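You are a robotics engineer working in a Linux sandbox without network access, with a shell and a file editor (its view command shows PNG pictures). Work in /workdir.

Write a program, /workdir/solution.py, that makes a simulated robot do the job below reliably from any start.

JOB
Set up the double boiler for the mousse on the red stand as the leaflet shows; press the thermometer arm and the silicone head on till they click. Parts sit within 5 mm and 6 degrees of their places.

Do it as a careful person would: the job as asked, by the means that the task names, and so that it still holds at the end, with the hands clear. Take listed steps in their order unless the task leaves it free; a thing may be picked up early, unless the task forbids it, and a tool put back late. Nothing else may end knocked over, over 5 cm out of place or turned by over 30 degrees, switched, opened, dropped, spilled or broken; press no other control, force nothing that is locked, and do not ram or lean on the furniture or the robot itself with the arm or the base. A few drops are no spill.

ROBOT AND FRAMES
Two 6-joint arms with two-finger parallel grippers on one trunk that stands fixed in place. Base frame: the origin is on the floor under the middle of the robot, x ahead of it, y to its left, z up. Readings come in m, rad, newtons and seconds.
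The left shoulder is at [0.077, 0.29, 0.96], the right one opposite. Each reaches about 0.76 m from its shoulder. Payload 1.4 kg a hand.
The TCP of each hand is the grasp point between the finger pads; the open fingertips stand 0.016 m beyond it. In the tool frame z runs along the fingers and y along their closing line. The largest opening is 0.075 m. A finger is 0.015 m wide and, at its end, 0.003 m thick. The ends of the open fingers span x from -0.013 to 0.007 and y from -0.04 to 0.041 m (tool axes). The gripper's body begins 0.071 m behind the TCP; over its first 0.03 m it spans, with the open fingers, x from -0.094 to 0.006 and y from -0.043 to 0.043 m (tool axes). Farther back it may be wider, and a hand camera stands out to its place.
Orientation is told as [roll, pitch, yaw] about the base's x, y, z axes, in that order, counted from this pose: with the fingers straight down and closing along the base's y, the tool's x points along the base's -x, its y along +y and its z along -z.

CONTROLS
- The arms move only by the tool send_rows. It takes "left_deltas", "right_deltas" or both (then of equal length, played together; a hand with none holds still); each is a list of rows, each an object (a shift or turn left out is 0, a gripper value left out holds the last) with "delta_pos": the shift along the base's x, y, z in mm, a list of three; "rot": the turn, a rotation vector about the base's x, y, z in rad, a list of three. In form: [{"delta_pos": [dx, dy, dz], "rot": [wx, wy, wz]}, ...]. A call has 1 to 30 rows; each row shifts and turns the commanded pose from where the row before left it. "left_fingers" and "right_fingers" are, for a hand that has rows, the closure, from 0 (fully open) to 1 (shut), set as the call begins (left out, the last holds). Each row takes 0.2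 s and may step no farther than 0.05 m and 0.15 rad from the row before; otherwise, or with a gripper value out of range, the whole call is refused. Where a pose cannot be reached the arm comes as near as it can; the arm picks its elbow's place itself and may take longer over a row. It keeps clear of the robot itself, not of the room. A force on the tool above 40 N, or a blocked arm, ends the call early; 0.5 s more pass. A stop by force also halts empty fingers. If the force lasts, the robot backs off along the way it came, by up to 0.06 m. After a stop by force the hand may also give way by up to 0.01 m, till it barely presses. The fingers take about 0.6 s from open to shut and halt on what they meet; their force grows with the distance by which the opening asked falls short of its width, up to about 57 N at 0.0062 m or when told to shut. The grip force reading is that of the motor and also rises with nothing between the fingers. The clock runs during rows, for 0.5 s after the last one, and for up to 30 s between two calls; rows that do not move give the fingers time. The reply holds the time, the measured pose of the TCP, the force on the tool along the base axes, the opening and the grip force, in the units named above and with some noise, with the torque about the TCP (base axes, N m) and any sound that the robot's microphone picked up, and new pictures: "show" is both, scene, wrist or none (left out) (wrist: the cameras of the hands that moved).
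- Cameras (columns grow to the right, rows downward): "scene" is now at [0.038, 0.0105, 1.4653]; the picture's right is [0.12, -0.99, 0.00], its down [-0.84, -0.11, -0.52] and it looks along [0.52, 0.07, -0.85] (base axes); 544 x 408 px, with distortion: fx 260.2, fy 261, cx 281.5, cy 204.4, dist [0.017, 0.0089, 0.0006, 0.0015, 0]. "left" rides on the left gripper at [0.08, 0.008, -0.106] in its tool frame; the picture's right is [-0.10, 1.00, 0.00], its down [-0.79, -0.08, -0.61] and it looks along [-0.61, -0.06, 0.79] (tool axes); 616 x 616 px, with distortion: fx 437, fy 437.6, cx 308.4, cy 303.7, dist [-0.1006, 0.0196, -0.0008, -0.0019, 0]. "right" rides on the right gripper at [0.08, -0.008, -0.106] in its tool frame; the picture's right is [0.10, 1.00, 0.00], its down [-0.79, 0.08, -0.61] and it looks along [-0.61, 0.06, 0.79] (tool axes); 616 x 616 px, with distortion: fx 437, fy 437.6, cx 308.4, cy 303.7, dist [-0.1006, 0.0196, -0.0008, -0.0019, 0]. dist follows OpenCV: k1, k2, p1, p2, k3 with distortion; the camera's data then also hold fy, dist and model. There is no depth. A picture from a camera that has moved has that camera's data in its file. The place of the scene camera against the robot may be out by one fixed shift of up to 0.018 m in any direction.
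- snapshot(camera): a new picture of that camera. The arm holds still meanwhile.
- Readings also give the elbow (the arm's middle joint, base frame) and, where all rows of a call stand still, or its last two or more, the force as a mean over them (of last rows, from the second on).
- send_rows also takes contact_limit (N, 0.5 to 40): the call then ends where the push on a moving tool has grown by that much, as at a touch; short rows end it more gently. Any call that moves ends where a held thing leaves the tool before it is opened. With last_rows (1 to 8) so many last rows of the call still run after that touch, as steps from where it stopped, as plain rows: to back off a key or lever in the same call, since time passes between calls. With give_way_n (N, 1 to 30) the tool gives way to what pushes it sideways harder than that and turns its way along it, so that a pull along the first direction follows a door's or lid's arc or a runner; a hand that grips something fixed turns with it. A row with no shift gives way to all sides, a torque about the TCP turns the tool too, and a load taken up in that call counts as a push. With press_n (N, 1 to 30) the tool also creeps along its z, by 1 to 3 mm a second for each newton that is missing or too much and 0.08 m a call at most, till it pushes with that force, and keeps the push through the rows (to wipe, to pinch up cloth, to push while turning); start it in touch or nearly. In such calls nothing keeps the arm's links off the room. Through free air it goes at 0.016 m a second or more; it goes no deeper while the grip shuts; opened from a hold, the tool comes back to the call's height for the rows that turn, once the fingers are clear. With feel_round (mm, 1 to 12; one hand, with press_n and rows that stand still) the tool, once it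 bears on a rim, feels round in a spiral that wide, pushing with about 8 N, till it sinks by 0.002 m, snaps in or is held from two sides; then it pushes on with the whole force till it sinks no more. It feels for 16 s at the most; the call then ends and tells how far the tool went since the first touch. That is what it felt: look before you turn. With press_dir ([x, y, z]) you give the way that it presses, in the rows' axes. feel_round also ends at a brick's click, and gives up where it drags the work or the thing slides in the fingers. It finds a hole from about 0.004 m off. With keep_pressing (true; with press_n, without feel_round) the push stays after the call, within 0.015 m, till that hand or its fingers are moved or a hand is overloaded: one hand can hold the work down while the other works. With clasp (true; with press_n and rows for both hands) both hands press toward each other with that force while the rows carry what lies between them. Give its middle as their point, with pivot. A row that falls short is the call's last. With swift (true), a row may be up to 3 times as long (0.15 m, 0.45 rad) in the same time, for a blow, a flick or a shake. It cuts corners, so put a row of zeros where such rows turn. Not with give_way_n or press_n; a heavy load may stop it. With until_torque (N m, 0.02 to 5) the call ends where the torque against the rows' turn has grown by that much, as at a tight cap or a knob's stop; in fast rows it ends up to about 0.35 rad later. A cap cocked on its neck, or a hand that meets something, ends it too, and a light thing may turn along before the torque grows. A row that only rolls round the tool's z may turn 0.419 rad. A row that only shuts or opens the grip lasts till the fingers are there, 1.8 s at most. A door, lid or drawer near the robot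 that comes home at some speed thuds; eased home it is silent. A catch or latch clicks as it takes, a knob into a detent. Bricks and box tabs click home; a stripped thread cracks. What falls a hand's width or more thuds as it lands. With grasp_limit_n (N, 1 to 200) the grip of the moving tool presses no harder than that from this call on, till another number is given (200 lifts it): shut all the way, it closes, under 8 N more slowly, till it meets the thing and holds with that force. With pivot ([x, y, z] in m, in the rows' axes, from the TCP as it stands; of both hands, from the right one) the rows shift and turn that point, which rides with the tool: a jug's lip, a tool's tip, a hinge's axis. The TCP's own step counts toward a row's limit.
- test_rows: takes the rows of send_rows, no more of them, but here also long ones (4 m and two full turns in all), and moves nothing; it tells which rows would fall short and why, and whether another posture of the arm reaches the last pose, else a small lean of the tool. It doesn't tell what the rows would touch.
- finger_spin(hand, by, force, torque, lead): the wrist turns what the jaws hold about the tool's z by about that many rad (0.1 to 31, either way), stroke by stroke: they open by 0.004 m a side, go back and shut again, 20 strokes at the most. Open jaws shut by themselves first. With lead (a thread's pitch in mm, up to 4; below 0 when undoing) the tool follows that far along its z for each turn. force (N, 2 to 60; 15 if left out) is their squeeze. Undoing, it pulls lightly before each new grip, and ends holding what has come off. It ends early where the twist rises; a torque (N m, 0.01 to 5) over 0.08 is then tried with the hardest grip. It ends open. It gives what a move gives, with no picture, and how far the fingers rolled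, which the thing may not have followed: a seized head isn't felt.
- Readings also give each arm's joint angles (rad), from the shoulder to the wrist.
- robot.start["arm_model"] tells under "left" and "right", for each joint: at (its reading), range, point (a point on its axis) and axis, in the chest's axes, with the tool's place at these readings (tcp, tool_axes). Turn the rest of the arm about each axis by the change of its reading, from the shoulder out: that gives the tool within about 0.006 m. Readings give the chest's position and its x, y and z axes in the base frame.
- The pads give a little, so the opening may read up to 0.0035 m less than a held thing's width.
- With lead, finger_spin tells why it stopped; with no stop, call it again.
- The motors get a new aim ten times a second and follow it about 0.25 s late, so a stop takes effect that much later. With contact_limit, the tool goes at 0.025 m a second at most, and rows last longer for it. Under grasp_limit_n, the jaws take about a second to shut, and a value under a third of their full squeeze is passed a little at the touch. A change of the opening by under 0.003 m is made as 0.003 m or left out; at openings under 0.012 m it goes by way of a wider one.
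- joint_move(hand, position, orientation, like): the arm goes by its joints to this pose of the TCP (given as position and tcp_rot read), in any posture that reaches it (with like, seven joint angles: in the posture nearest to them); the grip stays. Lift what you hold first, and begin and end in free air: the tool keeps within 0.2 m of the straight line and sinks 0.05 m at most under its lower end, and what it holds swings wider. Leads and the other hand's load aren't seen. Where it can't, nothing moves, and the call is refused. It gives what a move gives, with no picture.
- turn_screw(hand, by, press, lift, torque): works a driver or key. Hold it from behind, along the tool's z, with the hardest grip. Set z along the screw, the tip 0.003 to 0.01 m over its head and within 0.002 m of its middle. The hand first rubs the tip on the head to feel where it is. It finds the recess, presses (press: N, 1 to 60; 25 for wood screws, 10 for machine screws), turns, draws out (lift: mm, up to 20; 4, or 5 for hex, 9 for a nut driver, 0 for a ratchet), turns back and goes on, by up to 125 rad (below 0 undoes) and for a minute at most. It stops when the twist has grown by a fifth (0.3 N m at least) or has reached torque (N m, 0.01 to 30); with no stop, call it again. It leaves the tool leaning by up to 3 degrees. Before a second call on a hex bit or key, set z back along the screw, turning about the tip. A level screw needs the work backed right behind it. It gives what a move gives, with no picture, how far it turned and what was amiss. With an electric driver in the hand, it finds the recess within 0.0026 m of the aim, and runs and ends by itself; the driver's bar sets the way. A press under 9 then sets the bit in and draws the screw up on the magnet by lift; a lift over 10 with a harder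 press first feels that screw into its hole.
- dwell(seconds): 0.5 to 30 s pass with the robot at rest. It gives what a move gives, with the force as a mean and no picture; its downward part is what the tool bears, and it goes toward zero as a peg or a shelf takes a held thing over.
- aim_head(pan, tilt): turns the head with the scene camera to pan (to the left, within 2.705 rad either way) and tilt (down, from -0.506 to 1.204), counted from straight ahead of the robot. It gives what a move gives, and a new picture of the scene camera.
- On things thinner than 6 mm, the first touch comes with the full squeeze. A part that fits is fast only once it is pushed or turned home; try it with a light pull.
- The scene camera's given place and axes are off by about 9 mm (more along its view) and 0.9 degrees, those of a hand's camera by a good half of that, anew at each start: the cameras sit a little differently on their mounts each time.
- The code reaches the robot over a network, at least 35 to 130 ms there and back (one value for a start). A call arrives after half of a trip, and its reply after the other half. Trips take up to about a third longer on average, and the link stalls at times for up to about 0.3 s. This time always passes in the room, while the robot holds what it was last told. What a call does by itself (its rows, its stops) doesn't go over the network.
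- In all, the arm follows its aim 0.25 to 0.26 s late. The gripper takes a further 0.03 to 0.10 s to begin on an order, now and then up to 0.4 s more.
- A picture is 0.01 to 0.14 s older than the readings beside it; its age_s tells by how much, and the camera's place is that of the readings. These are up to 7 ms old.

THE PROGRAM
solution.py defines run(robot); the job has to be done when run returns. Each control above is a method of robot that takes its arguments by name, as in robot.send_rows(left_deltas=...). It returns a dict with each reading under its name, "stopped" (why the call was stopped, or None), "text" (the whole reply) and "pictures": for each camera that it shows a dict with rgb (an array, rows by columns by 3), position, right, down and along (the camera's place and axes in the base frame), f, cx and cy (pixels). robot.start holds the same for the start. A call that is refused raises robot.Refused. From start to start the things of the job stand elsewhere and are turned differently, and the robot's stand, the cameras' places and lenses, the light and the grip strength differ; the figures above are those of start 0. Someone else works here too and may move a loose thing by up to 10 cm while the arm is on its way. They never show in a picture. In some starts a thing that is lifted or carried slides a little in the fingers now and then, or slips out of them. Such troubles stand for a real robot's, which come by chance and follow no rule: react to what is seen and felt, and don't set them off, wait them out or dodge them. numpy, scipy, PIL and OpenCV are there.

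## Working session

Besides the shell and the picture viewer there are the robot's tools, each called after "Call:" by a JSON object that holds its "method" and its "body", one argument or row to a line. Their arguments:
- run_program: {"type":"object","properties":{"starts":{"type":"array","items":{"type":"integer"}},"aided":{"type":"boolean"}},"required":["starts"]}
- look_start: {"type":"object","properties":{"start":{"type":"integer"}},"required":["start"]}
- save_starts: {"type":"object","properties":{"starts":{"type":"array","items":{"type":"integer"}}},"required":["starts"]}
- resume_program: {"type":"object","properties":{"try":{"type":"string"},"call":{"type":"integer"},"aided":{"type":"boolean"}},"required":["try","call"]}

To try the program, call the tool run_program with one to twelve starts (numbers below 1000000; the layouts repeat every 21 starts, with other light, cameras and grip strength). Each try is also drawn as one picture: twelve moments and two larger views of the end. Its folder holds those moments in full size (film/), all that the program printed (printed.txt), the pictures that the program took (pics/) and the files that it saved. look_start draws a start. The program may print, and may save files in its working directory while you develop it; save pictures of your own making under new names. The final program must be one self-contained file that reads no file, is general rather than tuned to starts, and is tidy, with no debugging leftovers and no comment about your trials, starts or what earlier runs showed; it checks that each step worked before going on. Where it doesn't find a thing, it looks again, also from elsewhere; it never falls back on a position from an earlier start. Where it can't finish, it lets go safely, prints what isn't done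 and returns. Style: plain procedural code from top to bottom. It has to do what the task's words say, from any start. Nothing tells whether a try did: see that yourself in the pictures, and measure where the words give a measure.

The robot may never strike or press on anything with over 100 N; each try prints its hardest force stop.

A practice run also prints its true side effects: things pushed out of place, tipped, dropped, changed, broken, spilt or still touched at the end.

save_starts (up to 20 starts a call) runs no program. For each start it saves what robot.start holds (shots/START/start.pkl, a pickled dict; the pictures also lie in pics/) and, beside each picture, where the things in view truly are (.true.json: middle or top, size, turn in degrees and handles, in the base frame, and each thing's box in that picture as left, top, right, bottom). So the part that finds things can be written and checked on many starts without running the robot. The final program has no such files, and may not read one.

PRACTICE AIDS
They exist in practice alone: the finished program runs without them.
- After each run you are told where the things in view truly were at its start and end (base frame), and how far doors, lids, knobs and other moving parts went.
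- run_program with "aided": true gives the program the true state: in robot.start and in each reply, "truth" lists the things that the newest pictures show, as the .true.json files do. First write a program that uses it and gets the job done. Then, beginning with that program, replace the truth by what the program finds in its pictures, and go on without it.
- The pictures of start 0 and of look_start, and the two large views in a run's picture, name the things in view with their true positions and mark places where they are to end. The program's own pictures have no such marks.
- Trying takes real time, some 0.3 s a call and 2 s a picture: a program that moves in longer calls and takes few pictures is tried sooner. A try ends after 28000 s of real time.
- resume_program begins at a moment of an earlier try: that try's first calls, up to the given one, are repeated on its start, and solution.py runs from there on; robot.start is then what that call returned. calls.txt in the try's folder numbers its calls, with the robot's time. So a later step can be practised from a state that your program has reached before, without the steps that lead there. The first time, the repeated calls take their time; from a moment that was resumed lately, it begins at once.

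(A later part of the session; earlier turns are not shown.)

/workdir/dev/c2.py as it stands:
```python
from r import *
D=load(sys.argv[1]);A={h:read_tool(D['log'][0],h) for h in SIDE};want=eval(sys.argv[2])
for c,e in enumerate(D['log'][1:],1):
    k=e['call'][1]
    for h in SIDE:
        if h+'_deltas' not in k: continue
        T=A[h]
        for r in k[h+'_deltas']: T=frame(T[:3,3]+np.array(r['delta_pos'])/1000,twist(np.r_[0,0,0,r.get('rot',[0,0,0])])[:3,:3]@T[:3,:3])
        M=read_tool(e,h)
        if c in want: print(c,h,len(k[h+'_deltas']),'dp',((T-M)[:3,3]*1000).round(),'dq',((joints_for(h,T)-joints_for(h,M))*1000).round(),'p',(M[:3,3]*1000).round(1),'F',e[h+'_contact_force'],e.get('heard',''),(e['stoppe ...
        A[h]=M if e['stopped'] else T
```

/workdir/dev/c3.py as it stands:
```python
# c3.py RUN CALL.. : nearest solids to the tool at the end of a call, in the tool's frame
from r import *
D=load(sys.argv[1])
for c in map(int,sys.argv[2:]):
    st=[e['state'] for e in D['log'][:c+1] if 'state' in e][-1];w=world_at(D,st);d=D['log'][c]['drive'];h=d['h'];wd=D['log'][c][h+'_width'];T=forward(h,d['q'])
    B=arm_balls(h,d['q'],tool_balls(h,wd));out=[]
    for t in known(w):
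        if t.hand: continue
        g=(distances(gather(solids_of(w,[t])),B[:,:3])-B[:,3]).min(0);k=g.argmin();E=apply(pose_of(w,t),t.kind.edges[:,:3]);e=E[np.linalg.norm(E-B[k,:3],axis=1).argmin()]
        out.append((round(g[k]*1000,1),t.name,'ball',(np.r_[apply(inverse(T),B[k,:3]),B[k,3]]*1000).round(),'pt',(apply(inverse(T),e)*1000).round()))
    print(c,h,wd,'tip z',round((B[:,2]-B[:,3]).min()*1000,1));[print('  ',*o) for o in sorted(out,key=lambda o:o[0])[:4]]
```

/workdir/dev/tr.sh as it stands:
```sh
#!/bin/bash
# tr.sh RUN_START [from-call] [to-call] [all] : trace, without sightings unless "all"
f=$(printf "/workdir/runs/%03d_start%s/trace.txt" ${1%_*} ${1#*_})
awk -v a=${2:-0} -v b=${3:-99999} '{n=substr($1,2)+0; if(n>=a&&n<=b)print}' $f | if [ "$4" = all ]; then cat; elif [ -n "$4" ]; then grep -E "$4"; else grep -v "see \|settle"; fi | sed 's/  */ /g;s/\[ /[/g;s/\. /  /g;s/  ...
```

```bash
cd /workdir/dev && ./tr.sh 21_26 565 610 "MOVE|SETBACK|REPLY|AGAIN d|fingers|settle|beech"| head -16; echo; ./tr.sh 21_26 140 200 "MOVE|SETBACK|REPLY|AGAIN d|fingers|settle|chunk 2"| tail -n +8 | head -14; echo;  ./tr.sh 21_25 248 290 "MOVE|SETBACK|REPLY|AGAIN d|fingers|settle|meter m"| head -14; grep -h "MOVE beech" ../runs/02[01]*/trace.txt | cut -c1-100
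```

```text
[566 p196] fingers right 75 -> 75.0 0.0
[568 p198] MOVE beech sp right final True cost 2.3 grip [0 0 212.] from [347.7 -341.2 764.3] to [579.7 30.7 747.5] q [-4 62 55 53 90 -5.] [45 50 98 -72 135 -10.]
[571 p199] see r199 beech sp m1.00 w0.99 s10 sh0.39 [-0.6 2 0.7] [-0.2 0.3 0.1]
[573 p200] see r200 beech sp m0.72 w0.08 s5 sh0.40 [0.7 0.3 -0.7] [-0.1 -0.2 -0.1]
[573 p200] see r200 beech sp m1.00 w0.99 s0 sh0.39 wide [1.7 0.6 0.4] [0 -0 0.5]
[576 p200] settle True n3 [0.5 0.3 -1 ] bias [-2.5 -9.8 -2.1 4.6 -0.5 -4.5]
[580 p200] settle True n3 [0.4 0.2 -0.9] bias [-3.2 -12.3 0.4 3.6 -1 -4.7]
[581 p200] fingers right 0 -> 0.0 35.0
[583 p200] fingers right 74 -> 74.2 0.1
[584 p200] SETBACK the fingers did not get hold of the beech sp
[585 p200] AGAIN beech sp
[587 p201] see r201 beech sp m0.19 w0.15 s1 sh1.00 [-0 -0.6 -0.7] [-0.1 -0.2 -0.1]
[587 p201] see r201 beech sp m0.44 w0.40 s6 sh1.00 wide [-10.4 -17.2 1.5] [-0.1 0.4 0 ]
[589 p202] see r202 beech sp m0.69 w0.44 s1 sh1.00 [-0.5 -0.6 2.7] [0.1 1.8 0.2]
[589 p202] see r202 beech sp m0.39 w0.34 s5 sh1.00 [0.9 10.7 -2.2] [-2.5 -0.6 0 ]
[589 p202] FOUND beech sp right 202 [539.4 -340.8 762.1] [0.59] tilt 92

[158 p65] settle True n1 [-0.7 0.7 0.6] bias [0.2 -3.3 -6 3.5 4 2.7]
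[163 p65] settle False n4 [-0.7 -1.1 4.1] bias [-0.8 -1.4 -6 0.3 4.1 3.4]
[166 p65] fingers left 52 -> 51.8 0.0
[167 p65] SETBACK the fingers did not get hold of the chunk 2
[168 p65] AGAIN chunk 2
[170 p66] see l66 chunk 2 m0.82 w0.68 s3 sh1.00 [1.3 0.7 1.7] [-0.1 -0.4 -0.2]
[170 p66] see l66 chunk 2 m0.95 w0.94 s0 sh1.00 wide [1.2 1.9 -0.9] [4.1 -0.4 0.4]
[170 p66] AGAIN done chunk 2 [0.9 1.6 -0.8] 
[170 p66] MOVE chunk 2 left final False cost 11.6 grip [0 0 5.] from [391.3 140.6 742.2] to [394.9 -67.9 740 ] q [27 27 129 -3 97 18.] [49 42 119 -31 93 3.]
[172 p67] see l67 chunk 2 m0.91 w0.81 s2 sh1.00 [0.7 0.4 3.3] [-0.8 -2.3 0.1]
[174 p68] see l68 chunk 2 m0.77 w0.67 s1 sh1.00 [-0.1 -0.1 0.3] [-0.5 -0.8 0.2]
[174 p68] see l68 chunk 2 m0.84 w0.63 s1 sh1.00 wide [-3.5 1 0.2] [-0.6 8.8 3 ]
[175 p68] settle True n1 [-0.8 -0.1 0.8] bias [2 -0.5 -5.3 1.3 0.4 1.8]
[177 p68] settle True n1 [-0.5 -0.5 -0 ] bias [2 -1.2 -5.7 0.3 2.9 1.6]

[249 p101] fingers right 44 -> 43.9 0.0
[251 p103] MOVE th left final True cost 10.8 grip [0 0 109.] from [712.3 -197.1 743.6] to [473.5 123.3 808.8] q [42 83 49 -19 102 84.] [9 28 90 53 64 112.]
[254 p104] see l104 th m0.71 w0.67 s2 sh0.94 [2.1 0.8 -2.8] [0.1 -0.3 0.1]
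[254 p104] see l104 th m0.90 w0.83 s1 sh0.81 wide [6.2 -0.2 -1 ] [0.5 1.9 0.3]
[256 p105] see l105 th m0.80 w0.68 s2 sh0.95 [1.4 -0.4 -1.3] [0.7 -0.2 -0.1]
[256 p105] see l105 th m0.91 w0.82 s1 sh0.88 wide [4.1 1.5 4.5] [-0.3 3.2 0.4]
[259 p105] settle True n3 [-0.2 -1.3 2.2] bias [-0.4 -1 12.1 -16.7 -0.9 3.3]
[264 p105] settle False n4 [1.5 -4 11.6] bias [-0.9 -1.8 20.9 -15.6 2.3 2.7]
[267 p105] fingers left 45 -> 44.9 0.2
[268 p105] SETBACK the fingers did not get hold of the th
[271 p106] see l106 th m0.35 w0.24 s5 sh0.92 [-0.2 -9.3 0 ] [4.4 -0.8 -0.4]
[271 p106] see l106 th m0.78 w0.74 s4 sh0.97 wide [11.6 -10.2 2.9] [0.4 -1 0 ]
[271 p106] AGAIN done th [11.6 -9.7 3.9] 
[271 p106] MOVE th right final False cost 12.1 grip [0 0 85.] from [733.8 -206.1 750.1] to [353.8 -6.3 741.1] q [5 60 67 16 81 19.] [24 34 115 23 56 -75.]
[390 t886 p156] MOVE beech spatula right final True cost 4.1 grip [  0.   0. 198.] from [ 296.4 -474
[451 t982 p171] MOVE beech spatula left final True cost 3.3 grip [  0.   0. 184.] from [ 504.9 -109.
[332 t767 p127] MOVE beech spatula right final True cost 3.1 grip [  0.   0. 198.] from [ 351.3 -344
[348 t821 p136] MOVE beech spatula right final True cost 3.0 grip [  0.   0. 212.] from [ 309.4 -397
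[371 t872 p143] MOVE beech spatula right final False cost 8.0 grip [  0.   0. 118.] from [ 436.9 -39
[398 t918 p151] MOVE beech spatula right final False cost 7.4 grip [  0.   0. 118.] from [ 439.4 -39
[422 t960 p159] MOVE beech spatula right final False cost 7.4 grip [  0.   0. 118.] from [ 440.  -39
[448 t1005 p167] MOVE beech spatula right final False cost 7.4 grip [  0.   0. 118.] from [ 439.6 -3
[474 t1051 p175] MOVE beech spatula right final False cost 7.5 grip [  0.   0. 118.] from [ 438.9 -3
[501 t1095 p183] MOVE beech spatula right final False cost 7.5 grip [  0.   0. 118.] from [ 438.8 -3
[528 t1140 p191] MOVE beech spatula right final False cost 7.5 grip [  0.   0. 118.] from [ 438.6 -3
[556 t1184 p199] MOVE beech spatula right final False cost 7.5 grip [  0.   0. 118.] from [ 438.1 -3
[744 t1393 p221] MOVE beech spatula right final True cost 5.8 grip [  0.   0. 198.] from [ 383.  -37
[409 t892 p145] MOVE beech spatula right final True cost 12.3 grip [  0.   0. 184.] from [ 401.2 -30
[568 t1201 p198] MOVE beech spatula right final True cost 2.3 grip [  0.   0. 212.] from [ 347.7 -34
[593 t1251 p204] MOVE beech spatula right final False cost 12.0 grip [ 0.  0. 60.] from [ 422.4 -343
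[614 t1296 p209] MOVE beech spatula left final True cost 3.3 grip [  0.   0. 184.] from [376.8 209.2
[489 t1093 p191] MOVE beech spatula right final True cost 2.8 grip [  0.   0. 212.] from [ 299.9 -36
```

```bash
cd /workdir/dev && python3 c3.py 21_25 260 264; python3 c2.py 21_25 "range(259,266)" | cut -c1-150;  ./tr.sh 21_24 0 800 "MOVE|SETBACK|REPLY|AGAIN d|PLACED" | sed 's/ q \[.*//;s/grip.*from//' | head -40
```

```text
260 left 0.055 tip z 747.5
   -4.3 thermometer ball [-1. 29.  9.  2.] pt [-0. 32.  9.]
   -3.6 spatula handle ball [  92.    9. -121.   23.] pt [ 103.   24. -115.]
   -0.1 silicone head ball [  92.    9. -121.   23.] pt [  82.   30. -123.]
   1.7 rest ball [ 3. 29. 14.  2.] pt [-14.  33.  17.]
264 left 0.0545 tip z 746.0
   -5.6 spatula handle ball [  92.    9. -121.   23.] pt [ 103.   22. -115.]
   -3.0 thermometer ball [-1. 29.  9.  2.] pt [-0. 31. 10.]
   -1.6 silicone head ball [  92.    9. -121.   23.] pt [  82.   28. -125.]
   0.2 rest ball [ 3. 29. 14.  2.] pt [-13.  33.  17.]
259 left 2 dp [ -3.   7. -14.] dq [ -8.  11.  35. -36. -16.  16.] p [ 581.5 -197.9  813.2] F [1.9, -0.7, 1.6]  
260 left 8 dp [ -1.   9. -22.] dq [-10.  18.  15.   9.  -8. -14.] p [ 598.7 -211.   795.8] F [-9.4, 6.8, 4.8]  
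261 left 3 dp [  2.  14. -30.] dq [-11.  31.   4.  22.  19. -13.] p [ 599.9 -210.2  795.7] F [-8.5, 6.1, 5.7]  
262 left 3 dp [ -3.  20. -47.] dq [-12.  34.  35.  28.  20. -10.] p [ 599.9 -210.4  794.5] F [-2.8, 0.6, 4.5]  
263 left 3 dp [ -6.  24. -58.] dq [-13.  37.  47.  42.  19. -13.] p [ 599.9 -210.2  794.3] F [0.8, -3.9, 4.8]  
264 left 3 dp [ -7.  26. -64.] dq [-14.  41.  49.  52.  24. -19.] p [ 599.8 -210.2  794.1] F [-0.3, -0.9, 5.6]  
265 left 3 dp [-2.  3. -8.] dq [ -1.   2.  23. -14.   4.   2.] p [ 600.3 -211.1  797.8] F [-1.8, 0.7, 0.6]  
[37 p16] MOVE chunk 2 left final False cost 9.2  [637.6 118.6 739 ] to [543.6 285.6 740 ]
[62 p21] MOVE pot left final True cost 1.0  [398.3 388.3 740.8] to [517.3 117.8 748.2]
[92 p33] PLACED pot [0.1 1.5 -1.1 0.2 1.6 0.1] 
[92 p33] MOVE bowl left final True cost 0.9  [619.2 354.6 739.3] to [517.1 119.8 781 ]
[104 p35] REPLY stopped in row 6 (left hand): the held thing left the tool; the commanded pose is now the measured one []
[104 p35] SETBACK the bowl slipped out of the fingers
[109 p37] AGAIN done bowl [-9.9 -0.4 -44.6] 
[109 p37] MOVE bowl left final True cost 0.9  [622 358.4 739.5] to [516.6 118.5 782.1]
[136 p47] PLACED bowl [0.1 -2.2 -0.9 0.1 0.2 0 ] 
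[136 p47] MOVE chunk 1 left final True cost 3.1  [389.1 -118.6 740.3] to [517.3 141.3 787.5]
[169 p57] PLACED chunk 1 [-0.8 1.4 -0.1 0.5 0.4 -0.7] 
[169 p57] MOVE chunk 2 left final True cost 3.2  [544.3 285.4 739.7] to [496.5 107.9 787.6]
[395 p109] SETBACK the chunk 2 does not go in
[409 p113] AGAIN done chunk 2 [-7.9 -5.3 -5.5] 
[409 p113] MOVE chunk 2 left final True cost 2.7  [541.1 283.6 743.3] to [495.6 106.5 787.3]
[440 p123] PLACED chunk 2 [0.1 -0.6 -0.5 -0.6 -0 0.3] 
[440 p123] MOVE chunk 1 left final True cost 4.4  [509.2 140.4 786.3] to [515.7 140.7 787.1]
[469 p135] PLACED chunk 1 [-0.9 0.6 -0.3 0.5 3.1 0.2] 
[469 p135] MOVE chunk 3 left final True cost 2.9  [326.2 70.9 745.4] to [535.3 106.1 786.9]
[498 p145] PLACED chunk 3 [-1.4 0.9 -0.6 -0 0.9 -0.5] 
[498 p145] MOVE cup right final True cost 1.3  [358.5 207.4 740.2] to [472.6 -61.8 748.2]
[529 p155] PLACED cup [-0.3 -1 -0.2 0.1 -0.2 -0 ] 
[529 p155] MOVE th arm left final True cost 4.6  [320.4 -283 740.7] to [515.1 7.7 889.1]
[570 p169] REPLY None ['heard: snap']
[574 p171] PLACED th arm [2.1 -0.4 0.1 0.6 1.5 0.2] click 
[574 p171] MOVE th right final False cost 9.2  [461.5 -230 752 ] to [359.1 -188.7 741.1]
[598 p176] MOVE th right final True cost 0.6  [361.5 -187.8 749.9] to [514.7 84.1 809.4]
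[625 p186] PLACED th [-0.3 -0.3 0.3 -1 -0.4 -0 ] 
[625 p186] MOVE sp handle right final True cost 4.1  [406.1 -312.9 766.1] to [564.9 -96.8 747 ]
[647 p188] SETBACK the fingers did not get hold of the sp handle
[650 p189] AGAIN done sp handle [-1.1 -0 0.4] 
[650 p189] MOVE sp handle right final False cost 9.4  [406.4 -312.8 766.3] to [329.6 -147 744.5]
[671 p194] MOVE sp handle right final True cost 2.2  [328.3 -147.3 745.1] to [565 -96.6 747 ]
[700 p204] PLACED sp handle [-0.5 -0.2 -0.8 0.1 0.2 0.6] 
[700 p204] MOVE silicone head right final True cost 2.6  [383.2 -243 763.8] to [566.1 -96.8 895.2]
[738 p218] REPLY stopped in row 11 (right hand): the arm was blocked; the commanded pose is now the measured one ['heard: snap']
[742 p220] PLACED silicone head [-7.2 -0.3 -0.2 0.2 -0.3 0.8] click MISSED
[744 p221] AGAIN done silicone head [0.1 0.3 -0.1] [-7.2 -0.3 -0.3 0.2 -0.4 0.8]
[744 p221] MOVE beech sp right final True cost 5.8  [383 -376.2 761 ] to [565.4 -31.7 746.9]
[783 p233] PLACED beech sp [-0.5 0.3 -0.5 0.2 -0.1 -0.4] 
```

```bash
cd /workdir && wc -l src/* && cat src/00_head* src/10_geom* src/20_shapes*
```

```text
   46 src/00_head.py
  118 src/10_geom.py
  224 src/20_shapes.py
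  198 src/30_state.py
  249 src/40_vision.py
  340 src/50_plan.py
  149 src/60_motion.py
  353 src/70_find.py
  231 src/80_skills.py
   79 src/90_run.py
 1987 total
"""Sets up the double boiler on the red stand as the leaflet shows.

The outlines of the known parts are fitted to the pictures. One Kalman filter keeps the
places of all things together with the errors of the arms and cameras. Each part is picked
up, seen again in the fingers, brought over its place, put in and checked.
Frames are 4 x 4 matrices in metres; shapes are written in millimetres.
"""
from contextlib import suppress
from functools import lru_cache
from itertools import permutations
from types import SimpleNamespace

import cv2
import numpy as np
from scipy.sparse.csgraph import dijkstra
from scipy.spatial import ConvexHull
from scipy.spatial.transform import Rotation

X, Y, UP = np.eye(3)
TABLE = 0.74
SIDE = {"left": 1.0, "right": -1.0}
OTHER = {"left": "right", "right": "left"}

# The arm: link lengths, joint ranges, stiffness (N m / rad) and the lead that overcomes friction (rad).
UPPER_ARM, WRIST = 0.264, 0.074
FOREARM = np.array([-0.06, 0, 0.245])
TOOL = np.array([0.044, 0, 0.1663])
LOWEST = np.array([-1.3, -0.7, 0.42, -1.48, 0.1, -2.0])
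HIGHEST = np.array([1.5, 1.95, 2.7, 1.49, 3.04, 2.0])
LINK_MASS = np.array([1.47, 0.98, 0.47, 0.40, 0.75])
STIFFNESS = np.array([80.0, 80, 80, 10, 10, 10])
FRICTION = np.array([5, 20, 16, 16, 10, 11]) / 1000
MOST_BIAS = np.array([12, 25, 30, 40, 35, 30]) / 1000
OPEN = 0.075
FINGERTIP = 0.012 * UP
HOLDER = np.array([0.1045, 0.0677, 0.013])

# Sections of a finger: z, front x, back x, inner y, outer y (mm, y from the pad).
FINGER = np.array([(-70, 5.5, -88, 5, 23), (-45, 5.4, -62.3, 3.55, 20.94), (-12.54, 5.23, -29.59, 0.83, 7.55),
                   (1.68, 5.16, -19, 0.46, 5.06), (14.52, 5.1, -5.65, 0.12, 2.81)])


class Setback(Exception):
    """A step did not work out."""


# ---------------------------------------------------------------- frames and kinematics

def rx(a):
    c, s = np.cos(a), np.sin(a)
    return np.array([[1, 0, 0], [0, c, -s], [0, s, c]])


def ry(a):
    c, s = np.cos(a), np.sin(a)
    return np.array([[c, 0, s], [0, 1, 0], [-s, 0, c]])


def rz(a):
    c, s = np.cos(a), np.sin(a)
    return np.array([[c, -s, 0], [s, c, 0], [0, 0, 1]])


def frame(p=(0, 0, 0), R=None):
    T = np.eye(4)
    T[:3, 3] = p
    if R is not None:
        T[:3, :3] = R
    return T


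def inverse(T):
    return frame(-T[:3, :3].T @ T[:3, 3], T[:3, :3].T)


def apply(T, points):
    return np.asarray(points) @ T[:3, :3].T + T[:3, 3]


def shifted(T, by):
    return frame(T[:3, 3] + by, T[:3, :3])


def twist(d):
    """The frame of a small shift d[:3] and turn d[3:]."""
    return frame(d[:3], cv2.Rodrigues(np.array(d[3:], float))[0])


def untwist(T):
    return np.r_[T[:3, 3], Rotation.from_matrix(T[:3, :3]).as_rotvec()]


def adjoint(T):
    """Takes a small motion told in the frame T into the frame that T is told in."""
    A = np.zeros((6, 6))
    A[:3, :3] = A[3:, 3:] = T[:3, :3]
    A[:3, 3:] = np.cross(T[:3, 3], T[:3, :3].T).T
    return A


def unit(v):
    return v / (np.linalg.norm(v, axis=-1, keepdims=True) + 1e-12)


def turn_onto(a, b):
    """The least turn that takes the direction a to the direction b."""
    axis = np.cross(a, b)
    return cv2.Rodrigues(unit(axis) * np.arctan2(np.linalg.norm(axis), a @ b))[0]


def turned(T, R, about):
    return frame(about + R @ (T[:3, 3] - about), R @ T[:3, :3])


def joint_frames(hand, q):
    """Points and axes of the six joints, and the frame of the tool."""
    s = SIDE[hand]
    base = np.array([0.06, 0.3 * s, 0.96])
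    R = rz(-s * q[0])
    across = R[:, 1]
    shoulder = base + 0.02 * R[:, 0]
    R = R @ ry(q[1])
    elbow = shoulder + UPPER_ARM * R[:, 2]
    R = R @ ry(q[2])
    wrist = elbow + R @ FOREARM
    R = R @ ry(q[3])
    centre = wrist + WRIST * R[:, 2]
    swing = -s * R[:, 0]
    R = R @ rx(-s * (q[4] - np.pi / 2)) @ rz(-s * q[5])
    points = np.array([base, shoulder, elbow, wrist, centre, centre])
    axes = np.array([-s * UP, across, across, across, swing, -s * R[:, 2]])
    return points, axes, frame(centre + R @ TOOL, R)


def forward(hand, q):
    return joint_frames(hand, q)[2]


def jacobian(hand, q, point=None):
    """Shift of a point on the tool, and the tool's turn, for each joint (base axes)."""
    points, axes, T = joint_frames(hand, q)
    point = T[:3, 3] if point is None else point
    return np.vstack([np.cross(axes, point - points).T, axes.T])


def joints_for(hand, T):
    """Joint angles for one or many tool frames; beyond reach the elbow angle falls below its range."""
    s = SIDE[hand]
    R = T[..., :3, :3]
    x, y, z = np.moveaxis(T[..., :3, 3] - R @ TOOL - [0.06, 0.3 * s, 0.96], -1, 0)
    pan = np.arctan2(y, x)
    cos, sin = np.cos(pan)[..., None], np.sin(pan)[..., None]
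    ahead, across = cos * R[..., 0, :] + sin * R[..., 1, :], cos * R[..., 1, :] - sin * R[..., 0, :]
    pitch = np.arctan2(ahead[..., 2], R[..., 2, 2]) % (2 * np.pi)
    swing = -np.arcsin(np.clip(across[..., 2], -1, 1))
    roll = np.arctan2(across[..., 0], across[..., 1])
    out, up = np.hypot(x, y) - 0.02 - WRIST * np.sin(pitch), z - WRIST * np.cos(pitch)
    fore, crook = np.linalg.norm(FOREARM), np.arctan2(-FOREARM[0], FOREARM[2])
    k = (out * out + up * up - UPPER_ARM ** 2 - fore ** 2) / (2 * UPPER_ARM * fore)
    bend = np.arccos(np.clip(k, -1, 1)) - np.maximum(k - 1, 0)
    lift = np.arctan2(out, up) - np.arctan2(fore * np.sin(bend), UPPER_ARM + fore * np.cos(bend))
    return np.stack([-s * pan, lift, bend + crook, pitch - lift - bend - crook, np.pi / 2 - s * swing, -s * roll], -1)


# ---------------------------------------------------------------- shapes of the things

def loft(rings, hides=True, spacing=2.0, crease=0.6):
    """A surface through rings of points: samples of its edges, and its hull for telling what it hides.

    A sample holds its place, its direction, the normals of its two faces, whether it is sharp, and its length.
    """
    rings = np.array(rings, float) / 1000
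    V = np.concatenate([0 * rings[:1] + rings[0].mean(0), rings, 0 * rings[:1] + rings[-1].mean(0)])
    W = np.roll(V, -1, 1)
    N = unit(np.cross(W[1:] - V[:-1], V[1:] - W[:-1]) * 1e6)
    a, b, n1, n2 = [np.vstack([around.reshape(-1, 3), along.reshape(-1, 3)]) for around, along in
                    [(V[1:-1], V[1:-2]), (W[1:-1], V[2:-1]), (N[:-1], N[1:-1]), (N[1:], np.roll(N, 1, 1)[1:-1])]]
    length = np.linalg.norm(b - a, axis=1)
    n = np.maximum(1, (1000 * length / spacing + 0.377).astype(int))
    i = np.repeat(np.arange(len(n)), n)
    share = (np.arange(len(i)) - (np.cumsum(n) - n)[i] + 0.5) / n[i]
    sharp = (n1 * n2).sum(1) < np.cos(crease)
    edges = np.c_[a[i] + (b - a)[i] * share[:, None], np.c_[unit(b - a), n1, n2, sharp, length / n][i]]
    corners = rings[:, ::max(1, rings.shape[1] // 24)].reshape(-1, 3)
    return edges, [np.unique(ConvexHull(corners).equations.round(5), axis=0)] if hides else []


def lathe(profile, x=0, y=0, n=48, **options):
    a = np.arange(n) * 2 * np.pi / n
    return loft([np.c_[x + r * np.cos(a), y + r * np.sin(a), z + 0 * a] for r, z in profile], **options)


def block(profile, x=0, y=0, **options):
    corners = [(1, 1), (-1, 1), (-1, -1), (1, -1)]
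    return loft([[(x + a * u / 2, y + b * v / 2, z) for a, b in corners] for u, v, z in profile], **options)


def plate(u, v, height, radii):
    corners = [(1, 1), (-1, 1), (-1, -1), (1, -1)]
    return loft([[(a * (u / 2 - r) + (r - inset) * np.cos(t), b * (v / 2 - r) + (r - inset) * np.sin(t), z)
                  for i, ((a, b), r) in enumerate(zip(corners, radii)) for t in np.linspace(i, i + 1, 8) * np.pi / 2]
                 for inset, z in [(1, 0), (0, 1), (0, height - 1), (1, height)]], spacing=4, crease=1)


def pot_handle(side):
    half = [(22, 61)] + [(11 + 11 * np.cos(a), 77 + 11 * np.sin(a)) for a in np.linspace(0, np.pi / 2, 5)]
    path = side * np.array(half + [(-x, y) for x, y in half[::-1]])
    a = np.arange(12) * np.pi / 6
    return loft([np.c_[x - 2.6 * dy * np.cos(a), y + 2.6 * dx * np.cos(a), 56 + 2.6 * np.sin(a)]
                 for (x, y), (dx, dy) in zip(path, unit(np.gradient(path, axis=0)))], hides=False, crease=3)


def above(piece, z, hides=True):
    """Only those edges of a piece that lie above z."""
    return piece[0][piece[0][:, 2] > z / 1000], piece[1] if hides else []


def box(u, v, bottom, top, x=0, y=0, corner=0, wall=1e4, lean=0):
    """A solid to keep clear of: its frame, then its half sizes, corner radius, wall and padding."""
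    middle = np.array([x, y, (bottom + top) / 2]) / 1000
    return frame(middle, ry(lean)), np.array([u / 2, v / 2, (top - bottom) / 2, corner, wall, 0]) / 1000


def drum(r, bottom, top, x=0, y=0, wall=1e4):
    return box(2 * r, 2 * r, bottom, top, x, y, r, wall)


def grips(centre, closing, down, past, width, cost=0.0, pitches=range(-40, 51, 5), best=15):
    """Ways to pinch a thing from above, for both senses of the closing line and many leans of the tool.

    The fingertips end `past` mm below the centre.
    """
    found = []
    centre, down = np.array(centre) / 1000, np.array(down, float)
    for y in (closing, -closing):
        for pitch in pitches:
            R = np.c_[np.cross(y, down), y, down] @ ry(-np.radians(pitch))
            pad = np.array([-0.3 * past, 0, 16 - past]) / 1000
            tips = (np.array([[0.005, 0, 0.016], [-0.005, 0, 0.016]]) - pad) @ R.T @ down
            tool = frame(centre - R @ pad + (past / 1000 - tips.max()) * down, R)
            found.append(SimpleNamespace(tool=tool, centre=centre, width=width / 1000,
                                         cost=cost + ((pitch - best) / 50) ** 2))
    return found


def kind(pieces, solids=(), flat=False, **facts):
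    """What is known of a sort of thing.

    turns: how often it looks alike in a full turn; rests: the turns about its y in which it can lie; stops: those in
    which it may be let go on the way; lead: how deep it goes into its place; play: how far off it may be on
    entering; press: the push that seats it; pushes: where shut fingers can press on it, if it has to click.
    """
    edges = np.vstack([piece[0] for piece in pieces])
    size = np.ptp(edges[:, :3], axis=0)
    points = edges[:1, :3]
    apart = np.full(len(edges), np.inf)
    for _ in range(70):
        apart = np.minimum(apart, np.linalg.norm(edges[:, :3] - points[-1], axis=1))
        points = np.vstack([points, edges[apart.argmax(), :3]])
    usual = dict(turns=1, yaws=np.pi, rests=[0], stops=[0], floor=0.0, colour=(0, 0, 0), grips=[], pushes=[],
                 mass=0.02, squeeze=200, lead=0.0, play=0.001, press=2, vessel=False, glass=False, mouth=None,
                 match=0.55)
    hulls = sum([piece[1] for piece in pieces], [])
    core = points[np.random.default_rng(0).integers(len(points), size=(3, 1500))].mean(0)
    core = core[np.any([(core @ faces[:, :3].T + faces[:, 3] < 0).all(1) for faces in hulls], 0)][:70]
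    screens = hulls[:1] if "mouth" in facts else hulls[int(flat):]
    return SimpleNamespace(edges=edges, hulls=hulls, screens=screens, solids=solids, points=points, core=core, flat=flat,
                           middle=edges[:, :3].min(0) + size / 2, radius=np.linalg.norm(size) / 2, **{**usual, **facts})


def flat_grips(thickness, stations):
    """Grips on the narrow sides of a flat utensil, at stations of (z, width, cost)."""
    return sum([grips((0, 0, z), Y, X, thickness / 2 - 1, width, cost) for z, width, cost in stations], [])


def catalogue():
    stand = kind(
        [plate(170, 340, 6, [42, 42, 20.7, 20.7]),
         above(lathe([(72.2, 6), (72.2, 13.9), (68, 13.9), (66.3, 11), (66.3, 6)], 0, 82.5, n=96), 6.1, False),
         above(lathe([(32.7, 6), (32.7, 13.9), (28.7, 13.9), (27.3, 11), (27.3, 6)], -40.8, -97.4), 6.1, False),
         above(lathe([(7, 6), (7, 149)], 0, -27.75, n=24), 6.1),
         block([(8, 8, 149), (8, 8, 160.3), (4.2, 4.2, 163)], 0, -27.75),
         above(block([(14.6, 34.7, 6), (14.6, 34.7, 49), (9.8, 29.9, 49), (6.6, 26.7, 46)], 52, -67.5), 6.1),
         above(block([(17.5, 28.7, 6), (17.5, 28.7, 49), (12.7, 23.9, 49), (9.5, 20.7, 46)], 52, -132.5), 6.1)],
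        [box(170, 340, -10, 6, corner=20), drum(72.2, 0, 14, 0, 82.5, 6), drum(32.7, 0, 14, -40.8, -97.4, 5.4),
         drum(7, 0, 163, 0, -27.75), box(14.6, 34.7, 0, 49, 52, -67.5), box(17.5, 28.7, 0, 49, 52, -132.5)],
        flat=True, colour=(-0.45, 0.7, -0.33))
    lean = np.radians(35)
    leaflet = kind(
        [loft([np.array([(2, 210, z), (-2, 210, z), (-2, -210, z), (2, -210, z)]) @ ry(lean).T + [-3, 0, 133]
               for z in (-161, 161)], spacing=6)],
        [box(14, 430, -28, 299, lean=lean), box(193, 420, 0, 3)], colour=(0.35, 0.05, -0.06), yaws=0.6)
    platter = kind([plate(60, 180, 8, [12.5] * 4)], [box(60, 180, -10, 8, corner=12)],
                   flat=True, turns=2, colour=(0.45, 0.03, -0.05))
    rest = kind(
        [block([(280, 200, 0), (280, 200, 8)], spacing=4), lathe([(15.7, 8), (15.7, 107)], 104.5, 67.7, n=32)],
        [box(280, 200, -10, 8), drum(16, 0, 107, 104.5, 67.7, 10), box(8, 110, 0, 20, 51, -41.5),
         box(8, 110, 0, 20, -70, -41.5), box(8, 66, 0, 20, -62, 62), box(8, 66, 0, 20, -102, 62)],
        flat=True, colour=(-0.5, 0.2, -0.21))
    sag = ry(np.radians(11))
    pot = kind(
        [lathe([(57, 0), (62.3, 2.3), (64.6, 7.5), (64.6, 69)], n=72, crease=3),
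         lathe([(65.3 + 3.5 * np.cos(a), 69.6 + 2.4 * np.sin(a)) for a in np.radians(range(-90, 200, 30))], n=72, crease=3),
         above(lathe([(60.3, 0), (60.3, 5.9)], n=72), 1, False), pot_handle(1), pot_handle(-1)],
        [drum(65, 0, 71, wall=3), drum(68.5, 68, 71, wall=6), drum(62, 0, 3),
         box(50, 26, 53, 59, 0, 78), box(50, 26, 53, 59, 0, -78)],
        grips=sum([grips(rz(a) @ [63.5, 0, 62], rz(a) @ sag @ X, rz(a) @ sag @ -UP, 14, 7, 0, range(0, 51, 10), 20)
                   for a in np.radians(range(-50, 51, 10))], []),
        turns=2, mass=0.3, lead=0.008, play=0.0015, press=3, vessel=True, mouth=(0.0635, 0.071), match=0.5,
        colour=(-0.1, 0.03, -0.03))
    bowl = kind(
        [lathe([(36, 0), (57.6, 12.5), (58.5, 36.6)], n=72, crease=3),
         lathe([(58.5, 36.6), (71.3, 41.3), (72.2, 62.4)], n=72, crease=3),
         lathe([(76.3, 62.4), (76.3, 66), (71.6, 66), (71.6, 62.4)], n=72)],
        [drum(45, 0, 4), drum(59, 4, 40, wall=5), drum(72, 37, 43, wall=17), drum(74, 40, 66, wall=4)],
        grips=grips((73.5, 0, 58), ry(0.05) @ X, ry(0.05) @ -UP, 11, 5, pitches=range(0, 66, 5), best=20),
        turns=24, mass=0.25, lead=0.038, play=0.0015, press=3, vessel=True, glass=True)
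    cup = kind(
        [lathe([(23, 0), (25.1, 0.9), (26, 3), (26, 42), (22.8, 42), (22.8, 30)], crease=1)], [drum(26, 0, 42)],
        grips=grips((0, 0, 29), Y, -UP, 13, 52, pitches=range(-20, 51, 5), best=20),
        turns=24, mass=0.08, squeeze=20, lead=0.008, vessel=True, colour=(-0.1, 0.24, -0.45))
    chunk = kind(
        [block([(26, 26, 0), (26, 26, 5), (20.8, 20.8, 15.2)], spacing=1.5)], [box(26, 26, 0, 6), box(23, 23, 0, 15)],
        grips=grips((0, 0, 5), Y, -UP, 3.5, 26, best=20) + grips((0, 0, 5), Y, UP, 6, 26, 1)
        + grips((0, 0, 5), Y, X, 6, 26, 1),
        turns=4, rests=[0, 104, 180], stops=[0, 40, 115], mass=0.01, squeeze=15, colour=(-0.75, 0.16, -0.12))
    arm = kind(
        [block([(17.7, 75.8, 0), (17.7, 75.8, 14)], 0, 29), lathe([(10.3, 0), (10.3, 14), (6, 14), (2.5, 10)], 0, 75.3, n=32),
         above(block([(8, 8, 10), (8, 8, 14)]), 13.9, False)],
        [box(17.7, 76, 0, 14, 0, 29), drum(10.3, 0, 14, 0, 75.3)],
        grips=sum([grips((0, y, 7), X, -UP, 5, 17.7, y / 10) for y in (1, 15, 35, 55)]
                  + [grips((0, 75.3, 7), rz(a) @ X, -UP, 5, 20.6, 5) for a in (-0.45, 0.45)]
                  + [grips((0, 30, 7), UP, down, 6, 14, 4) for down in (X, -X)], []),
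        pushes=sum([grips((0, 10, 14), rz(a) @ X, -UP, 0, 0, pitches=range(0, 61, 10)) for a in np.arange(6) * np.pi / 6], []),
        rests=[0, 90, -90], lead=0.014, play=0.0007, press=3, colour=(-0.8, 0.02, -0.01))
    thermometer = kind(
        [lathe([(0.5, 0), (1.55, 2), (1.55, 94)], n=16, crease=1), lathe([(4.7, 94), (4.7, 104)], n=24),
         lathe([(19.4, 104), (19.4, 114)])],
        [drum(2, 0, 104), drum(19.4, 104, 114)],
        grips=sum([grips((0, 0, 109), Y, ry(a) @ -UP, 8, 38.8, pitches=[15]) for a in np.radians(range(0, 181, 6))], [])
        + sum([grips((0, 0, z), Y, ry(a) @ -UP, 4, 3, 4, pitches=[15])
               for z in (25, 85) for a in np.radians(range(60, 181, 10))], []),
        turns=36, rests=[80, 155, 180], stops=[80, 105], squeeze=30, lead=0.094, press=1)
    handle = kind(
        [block([(5.7, 14, 0), (9, 20, 6), (9, 20, 148.5)]), block([(4, 12.7, 148.5), (4, 12.7, 172), (2.5, 8, 177)])],
        [box(9, 20, 0, 148.5), box(4, 12.7, 148, 177)],
        grips=flat_grips(9, [(138, 20, 0), (120, 20, 0.3), (100, 20, 1), (70, 20, 1), (45, 20, 1.5)]),
        turns=2, rests=[90], stops=[90], floor=0.02, lead=0.043, play=0.0007, press=4, colour=(0.58, 0.02, -0.01))
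    head = kind(
        [block([(11, 39.7, 0), (11, 50, 5.1), (11, 50, 45.5), (5.1, 50, 67.8), (3.6, 39.8, 76)])], [box(11, 50, 0, 76)],
        grips=flat_grips(11, [(16, 50, 0.2), (26, 50, 0), (34, 50, 0), (42, 50, 0.2)]),
        pushes=grips((0, 0, 76), Y, -UP, 0, 0, pitches=range(0, 81, 5), best=30),
        turns=2, rests=[90], stops=[90], floor=0.02, lead=0.028, play=0.0007, press=3, colour=(0.05, -0.02, 0.095))
    beech = kind(
        [block([(5.6, 17.5, 0), (6, 26, 6), (6, 26, 130)]),
         block([(6, 26, 130), (5.5, 44.5, 174), (5.5, 48.4, 222), (5.5, 37.5, 230)])],
        [box(6, 26, 0, 135), box(6, 38, 135, 160), box(6, 47, 160, 230)],
        grips=flat_grips(6, [(212, 47.6, 0.2), (198, 46.5, 0), (184, 45.3, 0), (118, 26, 0), (90, 26, 0.5), (60, 26, 1.5)]),
        turns=2, rests=[90], stops=[90], floor=0.02, squeeze=28, lead=0.043, play=0.0007, press=4, colour=(0.3, 0.16, -0.27))
    return {"stand": stand, "leaflet": leaflet, "rest": rest, "platter": platter, "pot": pot, "bowl": bowl, "cup": cup,
            "beech spatula": beech, "spatula handle": handle, "silicone head": head, "thermometer arm": arm,
            "chunk 1": chunk, "chunk 2": chunk, "chunk 3": chunk, "thermometer": thermometer}


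def leaflet_steps():
    """The parts in the leaflet's order, each with the thing that it goes on and its frame on that thing."""
    steps = [("pot", "stand", (0, 82.5, 8), 0), ("bowl", "pot", (0, 0, 34), 0)]
    steps += [(f"chunk {i + 1}", "stand", rz(a) @ [0, 23, 0] + [0, 82.5, 47], a)
              for i, a in enumerate(np.radians([-120, 120, 0]))]
    steps += [("cup", "stand", (-40.8, -97.4, 7.5), 0), ("thermometer arm", "stand", (0, -27.75, 149), 0),
              ("thermometer", "thermometer arm", (0, 75.3, -80), 0), ("spatula handle", "stand", (52, -132.5, 7.5), 0),
              ("silicone head", "spatula handle", (0, 0, 149), 0), ("beech spatula", "stand", (52, -67.5, 7.5), 0)]
    return {name: (base, frame(np.array(p) / 1000, rz(a))) for name, base, p, a in steps}


@lru_cache(maxsize=None)
def finger_shape(width):
    pieces = []
    for side in (1, -1):
        rings = [[(x, side * (500 * width + y), z) for x, y in
                  [(front, outer), (back, min(outer, inner + 3)), (back, inner), (front, inner)][::side]]
                 for z, front, back, inner, outer in FINGER]
        edges, hulls = above(loft(rings, spacing=1, crease=3), -40)
        edges[edges[:, 2] > 0.01, 13] *= 3
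        pieces.append((edges, hulls))
    return kind(pieces)
```

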